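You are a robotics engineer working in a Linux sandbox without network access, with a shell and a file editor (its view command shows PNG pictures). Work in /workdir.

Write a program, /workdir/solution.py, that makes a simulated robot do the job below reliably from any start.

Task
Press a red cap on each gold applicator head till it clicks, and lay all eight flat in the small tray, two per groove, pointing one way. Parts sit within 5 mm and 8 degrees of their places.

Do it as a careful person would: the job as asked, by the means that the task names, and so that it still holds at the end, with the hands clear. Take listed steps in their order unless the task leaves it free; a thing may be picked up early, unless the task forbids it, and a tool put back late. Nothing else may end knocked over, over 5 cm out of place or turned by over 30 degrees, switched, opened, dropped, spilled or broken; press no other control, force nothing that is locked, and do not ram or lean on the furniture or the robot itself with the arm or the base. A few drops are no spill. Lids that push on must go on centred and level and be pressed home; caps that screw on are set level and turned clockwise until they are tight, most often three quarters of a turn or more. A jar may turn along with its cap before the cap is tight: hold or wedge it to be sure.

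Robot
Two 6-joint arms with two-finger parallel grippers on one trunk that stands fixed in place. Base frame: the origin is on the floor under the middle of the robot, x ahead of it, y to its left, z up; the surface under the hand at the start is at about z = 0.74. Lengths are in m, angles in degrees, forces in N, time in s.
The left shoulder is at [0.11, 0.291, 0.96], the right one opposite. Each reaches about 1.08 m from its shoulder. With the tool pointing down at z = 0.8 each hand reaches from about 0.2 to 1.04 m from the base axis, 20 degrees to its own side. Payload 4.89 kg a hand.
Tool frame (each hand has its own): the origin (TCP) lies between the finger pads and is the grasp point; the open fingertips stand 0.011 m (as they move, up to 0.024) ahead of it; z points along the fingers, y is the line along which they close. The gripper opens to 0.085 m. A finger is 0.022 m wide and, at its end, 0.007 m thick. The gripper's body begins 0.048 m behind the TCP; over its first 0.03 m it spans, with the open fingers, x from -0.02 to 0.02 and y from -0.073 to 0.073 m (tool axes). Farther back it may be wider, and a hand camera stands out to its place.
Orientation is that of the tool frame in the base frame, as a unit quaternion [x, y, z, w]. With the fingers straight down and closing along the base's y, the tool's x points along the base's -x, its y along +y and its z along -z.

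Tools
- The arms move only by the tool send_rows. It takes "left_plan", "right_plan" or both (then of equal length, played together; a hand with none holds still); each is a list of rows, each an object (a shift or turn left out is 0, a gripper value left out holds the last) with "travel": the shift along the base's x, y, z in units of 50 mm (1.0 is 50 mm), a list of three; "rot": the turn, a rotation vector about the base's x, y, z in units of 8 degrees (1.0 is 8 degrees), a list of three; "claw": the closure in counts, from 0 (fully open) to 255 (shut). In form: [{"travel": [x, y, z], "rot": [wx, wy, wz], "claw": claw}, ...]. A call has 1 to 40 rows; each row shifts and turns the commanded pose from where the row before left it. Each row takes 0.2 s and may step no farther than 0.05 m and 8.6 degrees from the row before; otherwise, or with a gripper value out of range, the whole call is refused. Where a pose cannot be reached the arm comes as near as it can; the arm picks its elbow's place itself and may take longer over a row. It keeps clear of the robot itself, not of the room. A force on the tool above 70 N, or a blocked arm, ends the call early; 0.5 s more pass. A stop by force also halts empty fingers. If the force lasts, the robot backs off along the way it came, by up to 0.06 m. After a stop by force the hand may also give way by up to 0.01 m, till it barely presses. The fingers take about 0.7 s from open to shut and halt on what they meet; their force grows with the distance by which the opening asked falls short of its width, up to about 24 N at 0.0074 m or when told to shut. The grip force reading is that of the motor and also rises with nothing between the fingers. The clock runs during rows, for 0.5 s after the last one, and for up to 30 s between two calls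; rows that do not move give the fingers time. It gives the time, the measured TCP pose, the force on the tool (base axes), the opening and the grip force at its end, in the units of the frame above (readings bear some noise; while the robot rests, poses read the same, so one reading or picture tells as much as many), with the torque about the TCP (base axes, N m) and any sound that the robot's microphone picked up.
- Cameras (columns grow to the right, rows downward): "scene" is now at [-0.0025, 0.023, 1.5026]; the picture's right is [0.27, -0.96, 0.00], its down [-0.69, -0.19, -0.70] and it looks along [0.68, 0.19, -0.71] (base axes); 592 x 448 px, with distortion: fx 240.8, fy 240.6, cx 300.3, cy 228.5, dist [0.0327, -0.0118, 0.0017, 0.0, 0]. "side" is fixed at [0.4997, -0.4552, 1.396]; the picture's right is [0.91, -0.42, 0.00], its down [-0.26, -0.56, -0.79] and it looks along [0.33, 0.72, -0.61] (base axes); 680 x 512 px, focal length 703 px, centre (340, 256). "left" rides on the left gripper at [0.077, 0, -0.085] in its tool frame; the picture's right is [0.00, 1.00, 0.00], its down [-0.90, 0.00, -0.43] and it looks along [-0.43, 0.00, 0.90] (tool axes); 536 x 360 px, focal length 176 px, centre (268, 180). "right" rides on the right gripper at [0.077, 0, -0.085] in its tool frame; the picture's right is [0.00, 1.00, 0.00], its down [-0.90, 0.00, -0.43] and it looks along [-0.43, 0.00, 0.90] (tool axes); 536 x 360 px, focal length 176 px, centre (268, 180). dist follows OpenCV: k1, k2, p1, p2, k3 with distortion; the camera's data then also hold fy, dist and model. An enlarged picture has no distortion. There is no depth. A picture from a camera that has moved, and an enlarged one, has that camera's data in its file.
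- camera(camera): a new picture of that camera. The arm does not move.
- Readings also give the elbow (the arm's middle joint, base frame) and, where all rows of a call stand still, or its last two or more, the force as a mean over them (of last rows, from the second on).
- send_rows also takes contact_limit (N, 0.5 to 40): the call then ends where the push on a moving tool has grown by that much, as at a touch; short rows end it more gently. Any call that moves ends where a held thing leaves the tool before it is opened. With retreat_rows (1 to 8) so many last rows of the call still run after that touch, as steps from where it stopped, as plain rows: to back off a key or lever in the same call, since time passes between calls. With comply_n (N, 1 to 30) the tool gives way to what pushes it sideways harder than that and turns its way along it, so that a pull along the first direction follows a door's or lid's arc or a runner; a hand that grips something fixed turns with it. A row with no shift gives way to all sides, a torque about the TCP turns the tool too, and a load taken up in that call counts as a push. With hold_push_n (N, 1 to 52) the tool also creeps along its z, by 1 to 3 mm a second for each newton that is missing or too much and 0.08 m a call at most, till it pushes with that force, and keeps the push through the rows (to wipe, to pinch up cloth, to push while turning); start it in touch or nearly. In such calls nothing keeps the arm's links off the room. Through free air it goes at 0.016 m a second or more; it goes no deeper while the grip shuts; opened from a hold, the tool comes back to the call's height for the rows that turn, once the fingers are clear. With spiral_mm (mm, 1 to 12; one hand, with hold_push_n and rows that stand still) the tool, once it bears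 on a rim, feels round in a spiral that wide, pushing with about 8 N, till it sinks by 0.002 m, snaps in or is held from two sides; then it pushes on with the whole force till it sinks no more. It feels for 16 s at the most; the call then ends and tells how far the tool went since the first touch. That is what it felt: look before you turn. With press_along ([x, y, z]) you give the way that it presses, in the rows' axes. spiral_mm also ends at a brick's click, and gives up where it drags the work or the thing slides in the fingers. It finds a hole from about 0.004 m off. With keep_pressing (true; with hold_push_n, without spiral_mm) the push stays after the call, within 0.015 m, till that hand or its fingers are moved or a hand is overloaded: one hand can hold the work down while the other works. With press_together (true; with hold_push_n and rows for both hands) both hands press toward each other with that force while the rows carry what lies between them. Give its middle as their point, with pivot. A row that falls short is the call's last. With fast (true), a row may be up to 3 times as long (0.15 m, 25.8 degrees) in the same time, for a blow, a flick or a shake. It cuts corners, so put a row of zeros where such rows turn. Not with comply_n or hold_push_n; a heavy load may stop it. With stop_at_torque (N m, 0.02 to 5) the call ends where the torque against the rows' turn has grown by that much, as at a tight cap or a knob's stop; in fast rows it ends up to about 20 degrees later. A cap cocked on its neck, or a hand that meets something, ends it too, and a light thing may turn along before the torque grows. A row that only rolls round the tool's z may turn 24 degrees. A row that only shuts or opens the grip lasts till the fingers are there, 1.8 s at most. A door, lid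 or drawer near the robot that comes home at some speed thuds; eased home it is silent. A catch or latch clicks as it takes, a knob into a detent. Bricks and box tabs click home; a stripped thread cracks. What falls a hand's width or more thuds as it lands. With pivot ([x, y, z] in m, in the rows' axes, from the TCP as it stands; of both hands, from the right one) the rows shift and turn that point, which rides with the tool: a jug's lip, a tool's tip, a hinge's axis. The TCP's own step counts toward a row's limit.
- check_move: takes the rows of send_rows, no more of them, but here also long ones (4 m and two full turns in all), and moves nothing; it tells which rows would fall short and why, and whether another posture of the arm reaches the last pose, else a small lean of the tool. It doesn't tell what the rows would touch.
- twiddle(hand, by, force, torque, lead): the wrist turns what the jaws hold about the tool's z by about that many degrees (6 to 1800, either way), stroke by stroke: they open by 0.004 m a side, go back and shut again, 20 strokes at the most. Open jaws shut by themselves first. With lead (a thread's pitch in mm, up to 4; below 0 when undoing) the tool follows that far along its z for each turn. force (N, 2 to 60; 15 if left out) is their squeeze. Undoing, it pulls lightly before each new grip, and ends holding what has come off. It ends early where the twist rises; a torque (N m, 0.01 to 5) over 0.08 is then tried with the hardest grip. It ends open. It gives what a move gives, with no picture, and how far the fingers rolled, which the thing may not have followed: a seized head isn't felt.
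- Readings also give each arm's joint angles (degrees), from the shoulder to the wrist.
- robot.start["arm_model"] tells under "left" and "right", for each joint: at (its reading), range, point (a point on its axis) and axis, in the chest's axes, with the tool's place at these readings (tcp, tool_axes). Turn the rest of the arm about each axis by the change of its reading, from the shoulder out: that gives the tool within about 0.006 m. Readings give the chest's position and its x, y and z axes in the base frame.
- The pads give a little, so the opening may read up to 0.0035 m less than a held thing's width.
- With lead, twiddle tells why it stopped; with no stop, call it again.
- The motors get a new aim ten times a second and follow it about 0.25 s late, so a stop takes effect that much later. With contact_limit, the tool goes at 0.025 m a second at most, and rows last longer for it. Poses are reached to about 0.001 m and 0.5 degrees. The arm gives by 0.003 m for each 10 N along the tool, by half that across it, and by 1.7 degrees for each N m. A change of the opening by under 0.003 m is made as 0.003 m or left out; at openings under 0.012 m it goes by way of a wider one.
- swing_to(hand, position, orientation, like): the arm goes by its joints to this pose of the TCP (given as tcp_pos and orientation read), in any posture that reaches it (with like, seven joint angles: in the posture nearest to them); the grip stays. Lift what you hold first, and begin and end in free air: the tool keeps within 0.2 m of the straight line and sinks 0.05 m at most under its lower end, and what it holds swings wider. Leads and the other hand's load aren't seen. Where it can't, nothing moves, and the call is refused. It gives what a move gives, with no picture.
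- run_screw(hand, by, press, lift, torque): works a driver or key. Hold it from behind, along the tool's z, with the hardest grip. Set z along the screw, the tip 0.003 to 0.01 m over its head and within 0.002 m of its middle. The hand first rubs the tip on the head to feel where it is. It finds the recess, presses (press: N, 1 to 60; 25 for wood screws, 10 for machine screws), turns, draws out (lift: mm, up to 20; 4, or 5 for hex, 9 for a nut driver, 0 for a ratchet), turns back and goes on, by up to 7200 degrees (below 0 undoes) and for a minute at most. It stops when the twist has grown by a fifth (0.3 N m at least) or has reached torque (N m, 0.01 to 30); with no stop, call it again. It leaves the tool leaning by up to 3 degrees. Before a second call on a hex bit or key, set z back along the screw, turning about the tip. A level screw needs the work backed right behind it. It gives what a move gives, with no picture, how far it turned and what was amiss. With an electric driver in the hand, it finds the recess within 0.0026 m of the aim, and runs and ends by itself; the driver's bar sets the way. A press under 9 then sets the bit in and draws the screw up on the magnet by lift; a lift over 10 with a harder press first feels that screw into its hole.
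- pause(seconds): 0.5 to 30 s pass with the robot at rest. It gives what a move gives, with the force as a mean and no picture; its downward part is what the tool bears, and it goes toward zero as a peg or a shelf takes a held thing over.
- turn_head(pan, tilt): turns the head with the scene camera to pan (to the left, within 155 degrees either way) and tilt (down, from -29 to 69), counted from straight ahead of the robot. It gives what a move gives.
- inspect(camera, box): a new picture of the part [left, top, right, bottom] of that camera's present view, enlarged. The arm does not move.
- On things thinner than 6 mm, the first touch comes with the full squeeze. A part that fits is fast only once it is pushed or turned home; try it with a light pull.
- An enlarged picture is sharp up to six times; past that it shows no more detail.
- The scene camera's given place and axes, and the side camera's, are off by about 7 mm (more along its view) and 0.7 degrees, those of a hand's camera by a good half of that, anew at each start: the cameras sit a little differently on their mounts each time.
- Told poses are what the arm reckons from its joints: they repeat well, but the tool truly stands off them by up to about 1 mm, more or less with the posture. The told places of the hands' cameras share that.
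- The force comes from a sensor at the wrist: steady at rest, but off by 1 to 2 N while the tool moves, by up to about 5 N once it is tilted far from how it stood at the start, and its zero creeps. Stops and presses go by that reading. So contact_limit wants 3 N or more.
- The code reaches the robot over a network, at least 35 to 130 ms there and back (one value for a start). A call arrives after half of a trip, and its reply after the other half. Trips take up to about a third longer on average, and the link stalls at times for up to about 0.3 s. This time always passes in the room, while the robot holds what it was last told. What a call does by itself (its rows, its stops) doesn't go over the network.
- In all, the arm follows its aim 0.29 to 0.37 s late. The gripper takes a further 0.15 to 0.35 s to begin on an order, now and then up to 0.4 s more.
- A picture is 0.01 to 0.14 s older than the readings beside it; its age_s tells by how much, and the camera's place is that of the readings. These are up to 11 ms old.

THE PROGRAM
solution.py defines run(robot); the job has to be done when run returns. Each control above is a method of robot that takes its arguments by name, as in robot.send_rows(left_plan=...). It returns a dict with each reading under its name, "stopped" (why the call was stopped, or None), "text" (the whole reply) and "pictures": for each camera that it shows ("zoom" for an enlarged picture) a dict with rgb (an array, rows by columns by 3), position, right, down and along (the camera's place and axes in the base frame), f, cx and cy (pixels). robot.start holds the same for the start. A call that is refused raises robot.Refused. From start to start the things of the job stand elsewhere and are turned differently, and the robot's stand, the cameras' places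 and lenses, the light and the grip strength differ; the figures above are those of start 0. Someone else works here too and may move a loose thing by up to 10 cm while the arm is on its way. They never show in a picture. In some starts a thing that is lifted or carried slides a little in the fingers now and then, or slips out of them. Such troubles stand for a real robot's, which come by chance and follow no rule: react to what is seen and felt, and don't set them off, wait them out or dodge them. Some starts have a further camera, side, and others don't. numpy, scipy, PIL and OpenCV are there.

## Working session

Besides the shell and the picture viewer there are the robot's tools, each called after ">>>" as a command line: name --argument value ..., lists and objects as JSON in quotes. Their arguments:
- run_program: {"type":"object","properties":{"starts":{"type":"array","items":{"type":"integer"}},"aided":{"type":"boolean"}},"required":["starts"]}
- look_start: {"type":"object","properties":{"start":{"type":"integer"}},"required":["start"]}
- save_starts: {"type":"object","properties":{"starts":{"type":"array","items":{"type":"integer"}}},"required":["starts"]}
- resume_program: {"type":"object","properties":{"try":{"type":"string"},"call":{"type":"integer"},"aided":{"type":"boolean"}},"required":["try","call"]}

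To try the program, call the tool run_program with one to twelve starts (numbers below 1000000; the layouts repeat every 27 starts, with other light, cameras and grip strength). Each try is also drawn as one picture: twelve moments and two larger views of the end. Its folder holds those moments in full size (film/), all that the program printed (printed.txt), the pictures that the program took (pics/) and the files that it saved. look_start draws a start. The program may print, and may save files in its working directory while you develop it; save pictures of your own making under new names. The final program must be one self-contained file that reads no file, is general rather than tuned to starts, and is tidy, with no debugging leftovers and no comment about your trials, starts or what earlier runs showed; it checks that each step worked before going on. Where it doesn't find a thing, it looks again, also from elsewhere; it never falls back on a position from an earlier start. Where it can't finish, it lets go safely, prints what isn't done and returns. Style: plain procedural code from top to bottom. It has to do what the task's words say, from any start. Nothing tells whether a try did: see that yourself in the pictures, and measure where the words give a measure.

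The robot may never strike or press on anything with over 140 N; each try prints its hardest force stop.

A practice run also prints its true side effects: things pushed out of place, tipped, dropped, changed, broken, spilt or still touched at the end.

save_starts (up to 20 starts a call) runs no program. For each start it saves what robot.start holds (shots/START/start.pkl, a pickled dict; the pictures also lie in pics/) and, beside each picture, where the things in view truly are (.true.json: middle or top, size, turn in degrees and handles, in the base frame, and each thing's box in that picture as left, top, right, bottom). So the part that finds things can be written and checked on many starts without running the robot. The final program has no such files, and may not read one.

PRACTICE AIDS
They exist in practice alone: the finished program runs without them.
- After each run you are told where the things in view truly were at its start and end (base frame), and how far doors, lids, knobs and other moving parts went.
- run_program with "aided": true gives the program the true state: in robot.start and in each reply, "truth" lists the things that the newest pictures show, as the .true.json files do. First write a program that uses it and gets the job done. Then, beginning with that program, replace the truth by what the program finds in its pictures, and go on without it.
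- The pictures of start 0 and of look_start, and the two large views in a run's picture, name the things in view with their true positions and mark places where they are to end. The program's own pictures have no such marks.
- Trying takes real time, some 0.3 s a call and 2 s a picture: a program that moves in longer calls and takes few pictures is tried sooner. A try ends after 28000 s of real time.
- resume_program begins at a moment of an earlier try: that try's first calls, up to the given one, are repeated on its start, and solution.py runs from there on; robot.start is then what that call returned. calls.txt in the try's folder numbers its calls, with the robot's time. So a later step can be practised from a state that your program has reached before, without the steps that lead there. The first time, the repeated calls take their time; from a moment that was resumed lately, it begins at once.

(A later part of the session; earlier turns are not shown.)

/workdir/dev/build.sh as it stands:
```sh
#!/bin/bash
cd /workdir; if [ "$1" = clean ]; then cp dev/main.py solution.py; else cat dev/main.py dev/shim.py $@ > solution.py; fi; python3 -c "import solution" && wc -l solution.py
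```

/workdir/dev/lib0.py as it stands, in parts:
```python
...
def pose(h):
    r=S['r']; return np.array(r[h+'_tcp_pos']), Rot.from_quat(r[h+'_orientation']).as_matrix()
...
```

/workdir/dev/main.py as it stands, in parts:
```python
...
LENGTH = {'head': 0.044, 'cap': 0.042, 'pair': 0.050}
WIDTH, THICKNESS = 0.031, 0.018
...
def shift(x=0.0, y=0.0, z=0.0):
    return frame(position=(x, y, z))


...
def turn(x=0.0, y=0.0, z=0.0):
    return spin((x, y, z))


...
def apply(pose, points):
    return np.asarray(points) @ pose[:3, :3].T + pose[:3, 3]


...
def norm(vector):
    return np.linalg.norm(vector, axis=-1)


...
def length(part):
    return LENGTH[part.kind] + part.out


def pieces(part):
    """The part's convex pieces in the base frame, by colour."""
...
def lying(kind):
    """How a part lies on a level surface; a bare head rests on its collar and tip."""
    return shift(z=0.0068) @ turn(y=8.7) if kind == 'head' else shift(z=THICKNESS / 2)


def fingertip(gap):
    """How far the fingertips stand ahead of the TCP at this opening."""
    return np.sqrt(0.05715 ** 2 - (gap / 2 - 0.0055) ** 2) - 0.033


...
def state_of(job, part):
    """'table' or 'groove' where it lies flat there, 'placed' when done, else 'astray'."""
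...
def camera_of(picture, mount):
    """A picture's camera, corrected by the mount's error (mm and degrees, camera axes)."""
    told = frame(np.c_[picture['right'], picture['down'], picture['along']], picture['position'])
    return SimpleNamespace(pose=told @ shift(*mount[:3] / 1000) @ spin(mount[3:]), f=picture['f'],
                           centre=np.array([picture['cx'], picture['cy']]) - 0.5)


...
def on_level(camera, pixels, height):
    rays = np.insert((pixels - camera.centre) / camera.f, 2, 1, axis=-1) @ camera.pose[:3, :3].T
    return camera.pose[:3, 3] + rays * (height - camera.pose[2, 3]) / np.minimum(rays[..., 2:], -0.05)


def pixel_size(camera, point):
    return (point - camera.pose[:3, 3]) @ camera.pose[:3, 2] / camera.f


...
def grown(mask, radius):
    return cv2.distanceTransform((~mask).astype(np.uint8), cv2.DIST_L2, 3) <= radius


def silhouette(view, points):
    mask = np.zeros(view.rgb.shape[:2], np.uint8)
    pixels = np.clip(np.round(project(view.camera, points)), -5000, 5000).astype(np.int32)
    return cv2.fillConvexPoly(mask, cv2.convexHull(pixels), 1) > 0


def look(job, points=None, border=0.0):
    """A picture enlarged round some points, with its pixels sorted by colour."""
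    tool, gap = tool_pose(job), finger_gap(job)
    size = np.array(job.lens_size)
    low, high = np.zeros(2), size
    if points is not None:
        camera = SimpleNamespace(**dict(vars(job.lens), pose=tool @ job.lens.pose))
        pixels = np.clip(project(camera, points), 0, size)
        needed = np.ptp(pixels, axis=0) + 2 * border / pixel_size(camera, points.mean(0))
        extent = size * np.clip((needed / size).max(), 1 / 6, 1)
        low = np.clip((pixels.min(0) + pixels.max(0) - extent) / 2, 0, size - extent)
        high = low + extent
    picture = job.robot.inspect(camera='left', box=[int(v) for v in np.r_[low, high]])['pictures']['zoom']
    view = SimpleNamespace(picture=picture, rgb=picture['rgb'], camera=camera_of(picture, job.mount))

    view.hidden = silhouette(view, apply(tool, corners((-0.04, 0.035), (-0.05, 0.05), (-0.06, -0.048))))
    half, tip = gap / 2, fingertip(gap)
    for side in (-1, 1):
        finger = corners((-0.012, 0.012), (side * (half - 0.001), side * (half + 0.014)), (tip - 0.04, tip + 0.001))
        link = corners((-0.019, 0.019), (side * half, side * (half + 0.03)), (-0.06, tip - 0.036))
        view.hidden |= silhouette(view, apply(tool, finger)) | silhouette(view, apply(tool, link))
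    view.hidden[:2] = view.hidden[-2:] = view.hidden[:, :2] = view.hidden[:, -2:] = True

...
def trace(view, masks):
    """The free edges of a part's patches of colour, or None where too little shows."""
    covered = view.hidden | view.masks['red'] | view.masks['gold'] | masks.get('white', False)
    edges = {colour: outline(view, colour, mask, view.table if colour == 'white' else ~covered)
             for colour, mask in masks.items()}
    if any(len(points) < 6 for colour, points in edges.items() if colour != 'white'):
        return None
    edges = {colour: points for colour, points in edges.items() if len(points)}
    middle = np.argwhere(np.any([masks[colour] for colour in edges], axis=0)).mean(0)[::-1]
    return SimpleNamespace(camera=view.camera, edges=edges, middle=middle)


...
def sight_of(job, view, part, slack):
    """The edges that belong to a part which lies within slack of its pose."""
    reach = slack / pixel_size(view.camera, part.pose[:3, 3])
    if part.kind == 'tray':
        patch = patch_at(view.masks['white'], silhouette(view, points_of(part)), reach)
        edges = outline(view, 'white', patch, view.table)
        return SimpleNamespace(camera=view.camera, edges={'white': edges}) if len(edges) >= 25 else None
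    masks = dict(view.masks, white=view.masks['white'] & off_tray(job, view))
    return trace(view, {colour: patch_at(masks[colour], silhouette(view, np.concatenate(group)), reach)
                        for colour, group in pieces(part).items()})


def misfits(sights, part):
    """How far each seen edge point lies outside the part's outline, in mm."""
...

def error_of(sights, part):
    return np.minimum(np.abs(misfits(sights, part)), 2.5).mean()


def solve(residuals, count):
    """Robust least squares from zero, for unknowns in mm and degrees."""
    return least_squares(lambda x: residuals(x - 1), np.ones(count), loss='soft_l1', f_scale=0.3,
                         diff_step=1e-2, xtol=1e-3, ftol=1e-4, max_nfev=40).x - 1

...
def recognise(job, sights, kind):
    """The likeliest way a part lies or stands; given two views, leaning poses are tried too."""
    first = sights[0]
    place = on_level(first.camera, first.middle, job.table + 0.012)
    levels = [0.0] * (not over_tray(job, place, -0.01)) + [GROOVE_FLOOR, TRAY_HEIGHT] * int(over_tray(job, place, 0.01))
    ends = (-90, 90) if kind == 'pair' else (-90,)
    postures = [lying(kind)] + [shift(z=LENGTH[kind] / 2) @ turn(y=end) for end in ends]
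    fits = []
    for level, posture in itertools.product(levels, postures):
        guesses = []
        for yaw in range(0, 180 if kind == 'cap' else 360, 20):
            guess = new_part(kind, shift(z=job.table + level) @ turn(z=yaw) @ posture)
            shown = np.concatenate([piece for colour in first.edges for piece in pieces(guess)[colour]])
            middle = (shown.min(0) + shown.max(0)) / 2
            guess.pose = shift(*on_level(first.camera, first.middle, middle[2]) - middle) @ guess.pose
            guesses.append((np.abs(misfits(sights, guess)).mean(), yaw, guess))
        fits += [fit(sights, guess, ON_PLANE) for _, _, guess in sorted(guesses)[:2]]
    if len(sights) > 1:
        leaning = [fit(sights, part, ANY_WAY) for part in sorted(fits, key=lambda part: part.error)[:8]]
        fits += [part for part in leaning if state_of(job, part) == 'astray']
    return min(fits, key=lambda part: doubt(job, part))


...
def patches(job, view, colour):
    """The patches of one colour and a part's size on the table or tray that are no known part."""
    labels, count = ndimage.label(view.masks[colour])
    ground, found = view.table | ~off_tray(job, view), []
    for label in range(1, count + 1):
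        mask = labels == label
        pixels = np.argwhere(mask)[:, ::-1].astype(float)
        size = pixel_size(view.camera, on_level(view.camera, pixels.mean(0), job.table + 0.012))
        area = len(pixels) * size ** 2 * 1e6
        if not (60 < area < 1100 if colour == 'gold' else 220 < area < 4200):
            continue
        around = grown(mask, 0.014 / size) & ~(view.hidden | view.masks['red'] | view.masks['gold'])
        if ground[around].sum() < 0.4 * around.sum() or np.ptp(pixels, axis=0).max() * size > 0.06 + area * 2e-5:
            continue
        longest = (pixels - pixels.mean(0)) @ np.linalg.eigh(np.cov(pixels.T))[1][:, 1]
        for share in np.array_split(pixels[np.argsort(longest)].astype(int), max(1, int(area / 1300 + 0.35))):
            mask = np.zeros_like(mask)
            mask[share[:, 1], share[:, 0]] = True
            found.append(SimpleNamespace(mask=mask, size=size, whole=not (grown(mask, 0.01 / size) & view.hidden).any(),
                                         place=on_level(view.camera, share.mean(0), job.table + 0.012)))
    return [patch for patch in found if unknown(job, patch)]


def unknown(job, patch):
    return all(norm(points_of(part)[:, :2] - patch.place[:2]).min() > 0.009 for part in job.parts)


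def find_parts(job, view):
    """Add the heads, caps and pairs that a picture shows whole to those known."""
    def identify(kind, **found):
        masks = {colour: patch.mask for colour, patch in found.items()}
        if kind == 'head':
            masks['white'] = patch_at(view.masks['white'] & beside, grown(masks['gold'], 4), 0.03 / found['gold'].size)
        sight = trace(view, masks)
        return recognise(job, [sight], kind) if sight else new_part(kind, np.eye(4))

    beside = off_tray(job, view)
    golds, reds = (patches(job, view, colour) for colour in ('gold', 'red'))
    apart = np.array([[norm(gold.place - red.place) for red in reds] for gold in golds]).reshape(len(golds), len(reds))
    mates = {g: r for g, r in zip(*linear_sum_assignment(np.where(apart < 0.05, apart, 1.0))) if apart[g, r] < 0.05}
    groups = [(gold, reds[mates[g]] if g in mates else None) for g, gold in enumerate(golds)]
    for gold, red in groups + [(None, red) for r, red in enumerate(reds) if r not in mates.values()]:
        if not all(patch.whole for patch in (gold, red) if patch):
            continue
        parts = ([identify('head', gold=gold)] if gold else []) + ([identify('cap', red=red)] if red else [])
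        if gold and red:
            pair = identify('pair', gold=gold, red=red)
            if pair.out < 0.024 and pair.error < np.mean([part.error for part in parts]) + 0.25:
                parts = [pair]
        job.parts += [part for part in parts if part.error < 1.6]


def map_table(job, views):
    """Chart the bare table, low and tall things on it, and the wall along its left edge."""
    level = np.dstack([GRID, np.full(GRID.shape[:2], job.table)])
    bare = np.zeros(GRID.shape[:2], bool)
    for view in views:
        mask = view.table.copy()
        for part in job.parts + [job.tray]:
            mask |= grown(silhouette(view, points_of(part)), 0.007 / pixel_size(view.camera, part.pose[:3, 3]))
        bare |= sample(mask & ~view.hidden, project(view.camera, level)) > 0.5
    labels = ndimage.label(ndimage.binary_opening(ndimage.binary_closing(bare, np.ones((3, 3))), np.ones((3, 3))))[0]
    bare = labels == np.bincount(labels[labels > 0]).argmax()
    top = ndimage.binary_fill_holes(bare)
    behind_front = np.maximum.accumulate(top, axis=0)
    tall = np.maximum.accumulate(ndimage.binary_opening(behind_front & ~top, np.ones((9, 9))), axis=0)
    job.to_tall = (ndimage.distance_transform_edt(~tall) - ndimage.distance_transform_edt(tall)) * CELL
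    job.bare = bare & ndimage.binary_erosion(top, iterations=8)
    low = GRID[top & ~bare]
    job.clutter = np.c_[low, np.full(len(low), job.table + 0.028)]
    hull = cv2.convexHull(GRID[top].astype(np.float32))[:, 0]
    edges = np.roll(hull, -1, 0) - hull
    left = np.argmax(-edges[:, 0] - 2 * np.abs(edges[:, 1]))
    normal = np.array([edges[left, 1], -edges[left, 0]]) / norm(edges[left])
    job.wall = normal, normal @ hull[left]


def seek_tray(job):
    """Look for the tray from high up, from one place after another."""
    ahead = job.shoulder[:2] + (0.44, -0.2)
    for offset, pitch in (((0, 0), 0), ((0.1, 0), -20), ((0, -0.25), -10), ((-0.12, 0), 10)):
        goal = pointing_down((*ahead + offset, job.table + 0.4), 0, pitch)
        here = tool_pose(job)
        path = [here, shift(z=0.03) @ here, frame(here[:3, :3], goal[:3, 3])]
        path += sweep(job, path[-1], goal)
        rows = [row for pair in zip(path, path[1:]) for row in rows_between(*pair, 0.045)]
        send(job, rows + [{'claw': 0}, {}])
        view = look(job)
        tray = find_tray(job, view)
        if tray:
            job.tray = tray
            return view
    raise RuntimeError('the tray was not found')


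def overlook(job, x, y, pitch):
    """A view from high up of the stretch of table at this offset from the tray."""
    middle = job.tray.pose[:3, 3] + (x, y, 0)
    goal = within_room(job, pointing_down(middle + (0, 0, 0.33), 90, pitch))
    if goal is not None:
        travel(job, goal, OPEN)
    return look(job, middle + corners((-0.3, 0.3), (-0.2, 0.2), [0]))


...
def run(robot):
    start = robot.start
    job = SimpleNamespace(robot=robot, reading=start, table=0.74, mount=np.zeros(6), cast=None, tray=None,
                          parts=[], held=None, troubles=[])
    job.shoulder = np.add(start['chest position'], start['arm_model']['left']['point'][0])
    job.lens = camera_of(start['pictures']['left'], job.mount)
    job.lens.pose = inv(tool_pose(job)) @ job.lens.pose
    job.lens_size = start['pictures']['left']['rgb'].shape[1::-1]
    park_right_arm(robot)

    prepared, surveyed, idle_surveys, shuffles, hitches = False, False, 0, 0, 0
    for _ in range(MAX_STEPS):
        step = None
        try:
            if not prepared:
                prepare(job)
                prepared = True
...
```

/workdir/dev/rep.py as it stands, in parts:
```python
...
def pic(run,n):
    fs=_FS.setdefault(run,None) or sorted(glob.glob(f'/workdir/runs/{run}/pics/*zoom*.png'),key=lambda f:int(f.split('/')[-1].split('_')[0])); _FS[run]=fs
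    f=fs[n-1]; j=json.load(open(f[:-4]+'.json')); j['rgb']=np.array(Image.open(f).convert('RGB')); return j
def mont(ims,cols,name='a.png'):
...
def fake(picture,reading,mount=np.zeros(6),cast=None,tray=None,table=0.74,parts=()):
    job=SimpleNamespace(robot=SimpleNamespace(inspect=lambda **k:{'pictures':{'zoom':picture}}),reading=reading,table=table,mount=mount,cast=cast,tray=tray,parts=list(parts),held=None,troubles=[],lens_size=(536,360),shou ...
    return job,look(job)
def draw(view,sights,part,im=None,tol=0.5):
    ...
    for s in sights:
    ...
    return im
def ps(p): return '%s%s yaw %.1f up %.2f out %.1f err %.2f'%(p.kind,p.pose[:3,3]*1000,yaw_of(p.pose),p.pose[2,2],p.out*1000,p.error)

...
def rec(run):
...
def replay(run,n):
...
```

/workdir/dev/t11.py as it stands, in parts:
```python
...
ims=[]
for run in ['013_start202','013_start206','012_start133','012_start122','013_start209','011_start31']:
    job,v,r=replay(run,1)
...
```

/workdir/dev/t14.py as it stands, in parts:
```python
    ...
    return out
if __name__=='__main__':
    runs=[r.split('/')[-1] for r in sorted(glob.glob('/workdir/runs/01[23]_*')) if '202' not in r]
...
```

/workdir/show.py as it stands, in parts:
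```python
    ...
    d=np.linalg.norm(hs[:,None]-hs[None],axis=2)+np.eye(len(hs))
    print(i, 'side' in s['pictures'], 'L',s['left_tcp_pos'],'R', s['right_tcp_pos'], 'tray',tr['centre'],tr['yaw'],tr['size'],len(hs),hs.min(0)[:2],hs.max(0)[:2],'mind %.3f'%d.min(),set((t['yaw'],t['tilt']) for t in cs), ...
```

View /workdir/a.png

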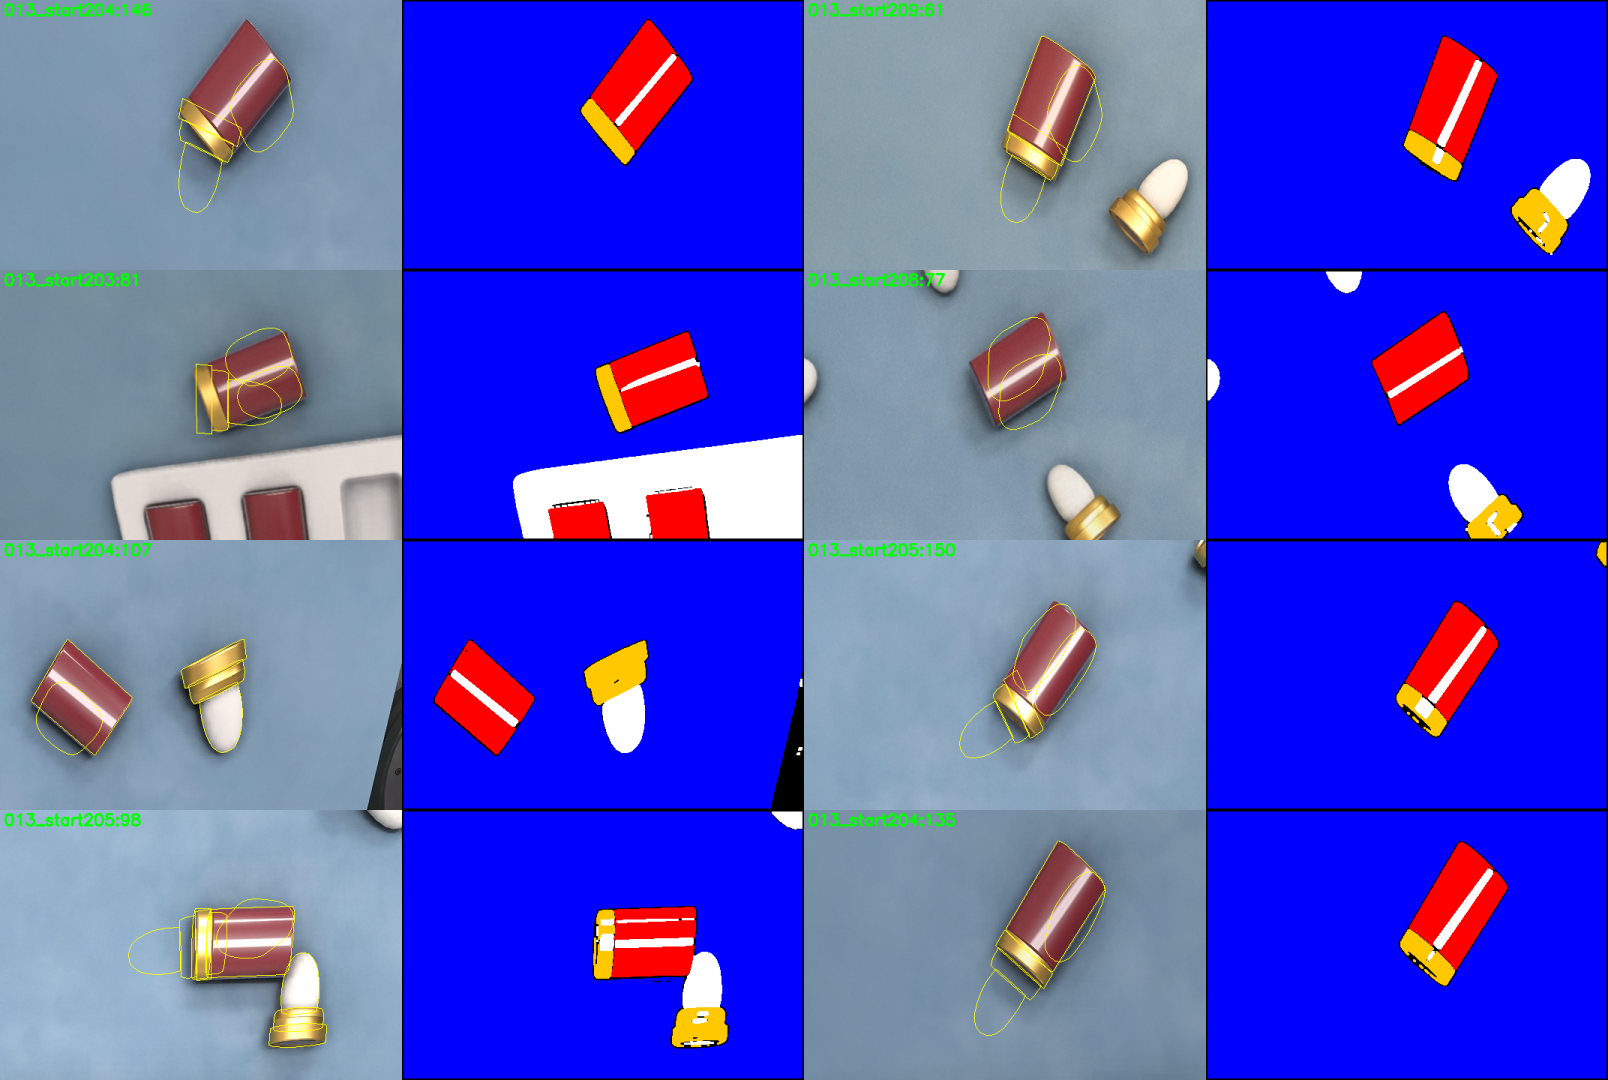

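```bash
cd /workdir/dev; python3 - <<'E'
s=open('main.py').read()
def rep(old,new):
    global s
    assert s.count(old)==1,(s.count(old),old)
    s=s.replace(old,new)
rep("SimpleNamespace(camera=view.camera, edges=edges, middle=middle)","SimpleNamespace(camera=view.camera, table=view.table, edges=edges, middle=middle)")
rep("SimpleNamespace(camera=view.camera, edges={'white': edges})","SimpleNamespace(camera=view.camera, table=view.table, edges={'white': edges})")
rep("    mask = np.zeros(view.rgb.shape[:2], np.uint8)\n","    mask = np.zeros(view.table.shape, np.uint8)\n")
rep('''def error_of(sights, part):
    return np.minimum(np.abs(misfits(sights, part)), 2.5).mean()
''','''def error_of(sights, part):
    """The mean misfit of the outline, raised where bare table shows inside it."""
    shapes, bare = sum(pieces(part).values(), []), 0.0
    for sight in sights:
        inside = np.any([silhouette(sight, shape) for shape in shapes], axis=0)
        bare = max(bare, sight.table[inside].sum() / max(1, inside.sum()))
    return np.minimum(np.abs(misfits(sights, part)), 2.5).mean() + 10 * max(0.0, bare - 0.07)
''')
rep('''    view = SimpleNamespace(picture=picture, rgb=picture['rgb'], camera=camera_of(picture, job.mount))
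''','''    view = SimpleNamespace(picture=picture, rgb=picture['rgb'], camera=camera_of(picture, job.mount))
''')
rep("    mask = np.zeros(view.table.shape, np.uint8)\n","    mask = np.zeros(view.camera.size[::-1], np.uint8)\n")
rep('''f=picture['f'],
                           centre=np.array([picture['cx'], picture['cy']]) - 0.5)''','''f=picture['f'],
                           centre=np.array([picture['cx'], picture['cy']]) - 0.5, size=picture['rgb'].shape[1::-1])''')
rep("    size = np.array(job.lens_size)\n","    size = np.array(job.lens.size)\n")
rep("    job.lens_size = start['pictures']['left']['rgb'].shape[1::-1]\n","")
rep('''    labels, count = ndimage.label(view.masks[colour])
    ground, found''','''    # A glint may cut right across a part, so narrow pale stripes are bridged.
    glint = 0.003 / pixel_size(view.camera, on_level(view.camera, np.divide(view.camera.size, 2), job.table))
    bridged = ~grown(~grown(view.masks[colour], glint), glint) & grown(view.masks['white'], 2) & ~view.table
    labels, count = ndimage.label(view.masks[colour] | bridged)
    ground, found''')
open('main.py','w').write(s)
s=open('rep.py').read()
s=s.replace("lens_size=(536,360)","lens=SimpleNamespace(size=(536,360))")
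open('rep.py','w').write(s)
E
cat > t17.py <<'E'
from rep import *
from multiprocessing import Pool
def one(run):
    R=rec(run); out=[]; k=0; ns=0
    while k<len(R):
        if R[k]['who']!='survey': k+=1; continue
        ks=[]; 
        while k<len(R) and R[k]['who'] in('survey','overlook','seek_tray'):
            if R[k]['who']=='survey':
                if ks and not R[k]['parts'] : break
                ks.append(k)
            k+=1
        parts=[]; T={}
        tray=R[ks[-1]+1]['tray'] if ks[-1]+1<len(R) else R[ks[-1]]['tray']
        for i in ks:
            job,v,r=replay(run,i+1); job.tray=tray; job.parts=parts; find_parts(job,v); parts=job.parts
        for i in range(ks[0]-1,k):
            for t in R[i]['truth'] or []:
                if 'centre' in t and ('cap' in t['name'] or 'applicator' in t['name']): T[(t['name'],tuple(np.round(t['centre'],3)))]=t
        n={c:sum(p.kind==c for p in parts) for c in LENGTH}; ns+=1
        bad=[]
        for p in parts:
            c=apply(p.pose,[length(p)/2-0.021,0,0]) if p.kind=='pair' else p.pose[:3,3]
            d=[norm(c-t['centre']) for t in T.values() if ('applicator' if p.kind=='head' else 'cap') in t['name']]
            if (d and 0.004<min(d)<0.03) or p.error>0.7: bad.append(ps(p)+' d %.0f'%(min(d,default=0)*1000))
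        if bad or n['head']+n['pair']!=8 or n['cap']+n['pair']!=8: out.append((run,ks[0]+1,ks[-1]+1,n,bad))
    return out,ns
if __name__=='__main__':
    runs=[r.split('/')[-1] for r in sorted(glob.glob('/workdir/runs/'+sys.argv[1])) if '013_start202' not in r]
    O=Pool(2).map(one,runs)
    print(sum(o[1] for o in O),'surveys')
    for o in sum([o[0] for o in O],[]): print(*o)
E
time python3 t17.py '013_*'
```

```text
72 surveys
013_start200 26 35 {'head': 7, 'cap': 8, 'pair': 0} []
013_start204 159 165 {'head': 3, 'cap': 3, 'pair': 4} []
013_start205 30 38 {'head': 7, 'cap': 7, 'pair': 1} ['head[509.17 206.4  745.92] yaw 123.1 up 0.99 out 0.0 err 0.15 d 4']
013_start205 72 80 {'head': 6, 'cap': 5, 'pair': 3} ['head[665.87  54.4  761.12] yaw -173.3 up 0.00 out 0.0 err 0.76 d 20']
013_start205 84 92 {'head': 6, 'cap': 5, 'pair': 3} ['head[665.46  55.47 761.12] yaw 38.6 up 0.00 out 0.0 err 0.60 d 20']
013_start205 96 103 {'head': 5, 'cap': 5, 'pair': 3} ['head[576.48  56.5  745.92] yaw -88.6 up 0.99 out 0.0 err 0.23 d 4']
013_start205 113 120 {'head': 5, 'cap': 5, 'pair': 3} ['head[576.28  56.4  745.92] yaw -88.4 up 0.99 out 0.0 err 0.21 d 4']
013_start205 124 131 {'head': 5, 'cap': 5, 'pair': 3} ['head[576.63  56.35 745.92] yaw -88.5 up 0.99 out 0.0 err 0.22 d 4']
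013_start205 149 154 {'head': 3, 'cap': 3, 'pair': 5} ['pair[721.34 212.65 751.12] yaw -90.3 up 1.00 out 0.0 err 0.31 d 4']
013_start205 212 212 {'head': 0, 'cap': 0, 'pair': 8} ['pair[613.62 214.1  751.12] yaw -90.5 up 1.00 out 0.0 err 0.33 d 4', 'pair[667.86 215.25 751.12] yaw -90.3 up 1.00 out 0.0 err 0.37 d 4']
013_start206 57 64 {'head': 7, 'cap': 7, 'pair': 1} ['pair[914.88 222.88 751.22] yaw -85.2 up 1.00 out 0.0 err 0.39 d 12']
013_start207 49 55 {'head': 6, 'cap': 6, 'pair': 2} ['pair[840.4  193.94 751.82] yaw -96.5 up 1.00 out 0.0 err 0.18 d 6']
013_start207 91 96 {'head': 4, 'cap': 5, 'pair': 3} []
013_start208 52 60 {'head': 6, 'cap': 6, 'pair': 2} ['pair[851.38 168.89 752.62] yaw -86.1 up 1.00 out 0.0 err 0.12 d 12']
013_start209 152 155 {'head': 2, 'cap': 2, 'pair': 6} ['pair[727.67 242.4  752.02] yaw -116.8 up 1.00 out 0.2 err 0.16 d 12']
real	5m49.120s
user	9m32.174s
sys	0m1.482s
```

```bash
cd /workdir/dev; cat > t18.py <<'E'
from rep import *
ims=[]
for a in sys.argv[1:]:
    run,n0,n1=a.split(':'); R=rec(run); parts=[]; tray=R[int(n1)]['tray']
    for n in range(int(n0),int(n1)+1):
        if R[n-1]['who']!='survey': continue
        job,v,r=replay(run,n); job.tray=tray; job.parts=parts; old=len(parts)
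        P=[(c,int(q.mask.sum()*q.size**2*1e6),q.whole,(q.place*1000).round()) for c in('gold','red') for q in patches(job,v,c)]
        find_parts(job,v); parts=job.parts
        odd=[q for q in parts[old:] if state_of(job,q)=='astray']
        left=[q for c in('gold','red') for q in patches(job,v,c) if q.whole]
        if left or odd or len(parts)==old:
            im=v.rgb.copy(); m=np.zeros_like(im); m[v.table]=(0,0,255); m[v.masks['white']]=255; m[v.masks['red']]=(255,0,0); m[v.masks['gold']]=(255,200,0)
            for q in parts[old:]: im=draw(v,[],q,im)
            print(run,n,P[:6],[ps(q) for q in odd]); cv2.putText(im,run+':%d'%n,(5,20),0,0.7,(0,255,0),2); ims+=[im,m]
mont(ims[:16],4)
a=cv2.imread('/workdir/a.png'); cv2.imwrite('/workdir/a.png',cv2.resize(a,None,fx=0.75,fy=0.75,interpolation=cv2.INTER_AREA))
E
python3 t18.py 013_start200:26:35 013_start204:159:165 013_start205:72:80 013_start207:91:96
```

```text
013_start200 27 [('gold', 337, True, array([596.,  50., 752.])), ('red', 1252, False, array([513.,  59., 752.]))] []
013_start204 160 [('gold', 330, True, array([779.,  19., 752.])), ('red', 1649, False, array([760.,  -0., 752.]))] []
013_start205 74 [('gold', 106, True, array([665.,  45., 751.])), ('gold', 118, True, array([658.,  61., 751.])), ('gold', 586, False, array([578.,  70., 751.])), ('red', 1470, True, array([685.,  63., 751.]))] ['head[665.87  54.4  761.12] yaw -173.3 up 0.00 out 0.0 err 0.76']
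013_start207 94 [('gold', 354, True, array([700., 281., 752.])), ('red', 1179, True, array([665., 298., 752.]))] []
```

View /workdir/a.png

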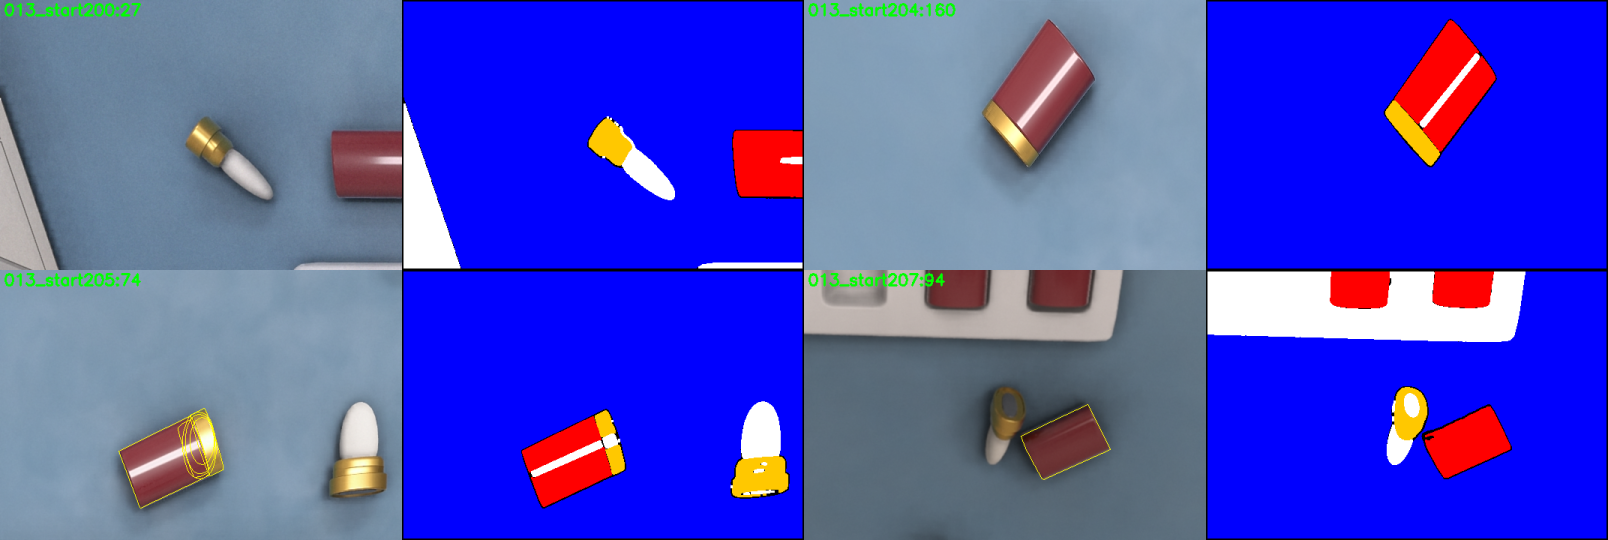

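```bash
cd /workdir/dev; python3 - <<'E'
s=open('main.py').read()
def rep(old,new):
    global s
    assert s.count(old)==1,(s.count(old),old)
    s=s.replace(old,new)
rep('''def fingertip(gap):''','''def resting(kind):
    """All the ways a part can rest on a level surface: flat, on its narrow side, on end."""
    narrow = shift(z=0.012) @ turn(y=14) if kind == 'head' else shift(z=WIDTH / 2)
    ends = (-90, 90) if kind == 'pair' else (-90,)
    return [lying(kind), narrow @ turn(x=90)] + [shift(z=LENGTH[kind] / 2) @ turn(y=end) for end in ends]


def fingertip(gap):''')
rep('''    ends = (-90, 90) if kind == 'pair' else (-90,)
    postures = [lying(kind)] + [shift(z=LENGTH[kind] / 2) @ turn(y=end) for end in ends]
    fits = []
    for level, posture in itertools.product(levels, postures):''','''    fits = []
    for level, posture in itertools.product(levels, resting(kind)):''')
rep(s[s.index("    groups = [(gold, reds[mates[g]]"):s.index("def map_table(")],
'''    groups = [(golds[g], reds[r]) for g, r in mates.items()]
    groups += [(gold, None) for g, gold in enumerate(golds) if g not in mates]
    groups += [(None, red) for r, red in enumerate(reds) if r not in mates.values()]
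    for gold, red in groups:
        if not all(patch.whole for patch in (gold, red) if patch) or not unknown(job, red or gold):
            continue
        parts = ([identify('head', gold=gold)] if gold else []) + ([identify('cap', red=red)] if red else [])
        if gold and red:
            pair = identify('pair', gold=gold, red=red)
            if pair.out < 0.024 and pair.error < np.mean([part.error for part in parts]) + 0.25:
                parts = [pair]
        job.parts += [part for part in parts if part.error < 1.6]


''')
open('main.py','w').write(s)
E
python3 t18.py 013_start200:26:35 013_start204:159:165 013_start205:72:80 013_start207:91:96; ./build.sh dev/faults.py; grep -n "def unknown" -A3 main.py
```

```text
013_start200 27 [('gold', 337, True, array([596.,  50., 752.])), ('red', 1252, False, array([513.,  59., 752.]))] ['head[583.06  60.39 751.82] yaw 136.7 up 0.00 out 0.0 err 0.33']
013_start204 160 [('gold', 330, True, array([779.,  19., 752.])), ('red', 1649, False, array([760.,  -0., 752.]))] []
013_start207 94 [('gold', 354, True, array([700., 281., 752.])), ('red', 1179, True, array([665., 298., 752.]))] ['head[703.85 292.16 751.82] yaw 77.0 up 0.00 out 0.0 err 0.63']
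1407 solution.py
668:def unknown(job, patch):
669-    return all(norm(points_of(part)[:, :2] - patch.place[:2]).min() > 0.009 for part in job.parts)
670-
671-
```

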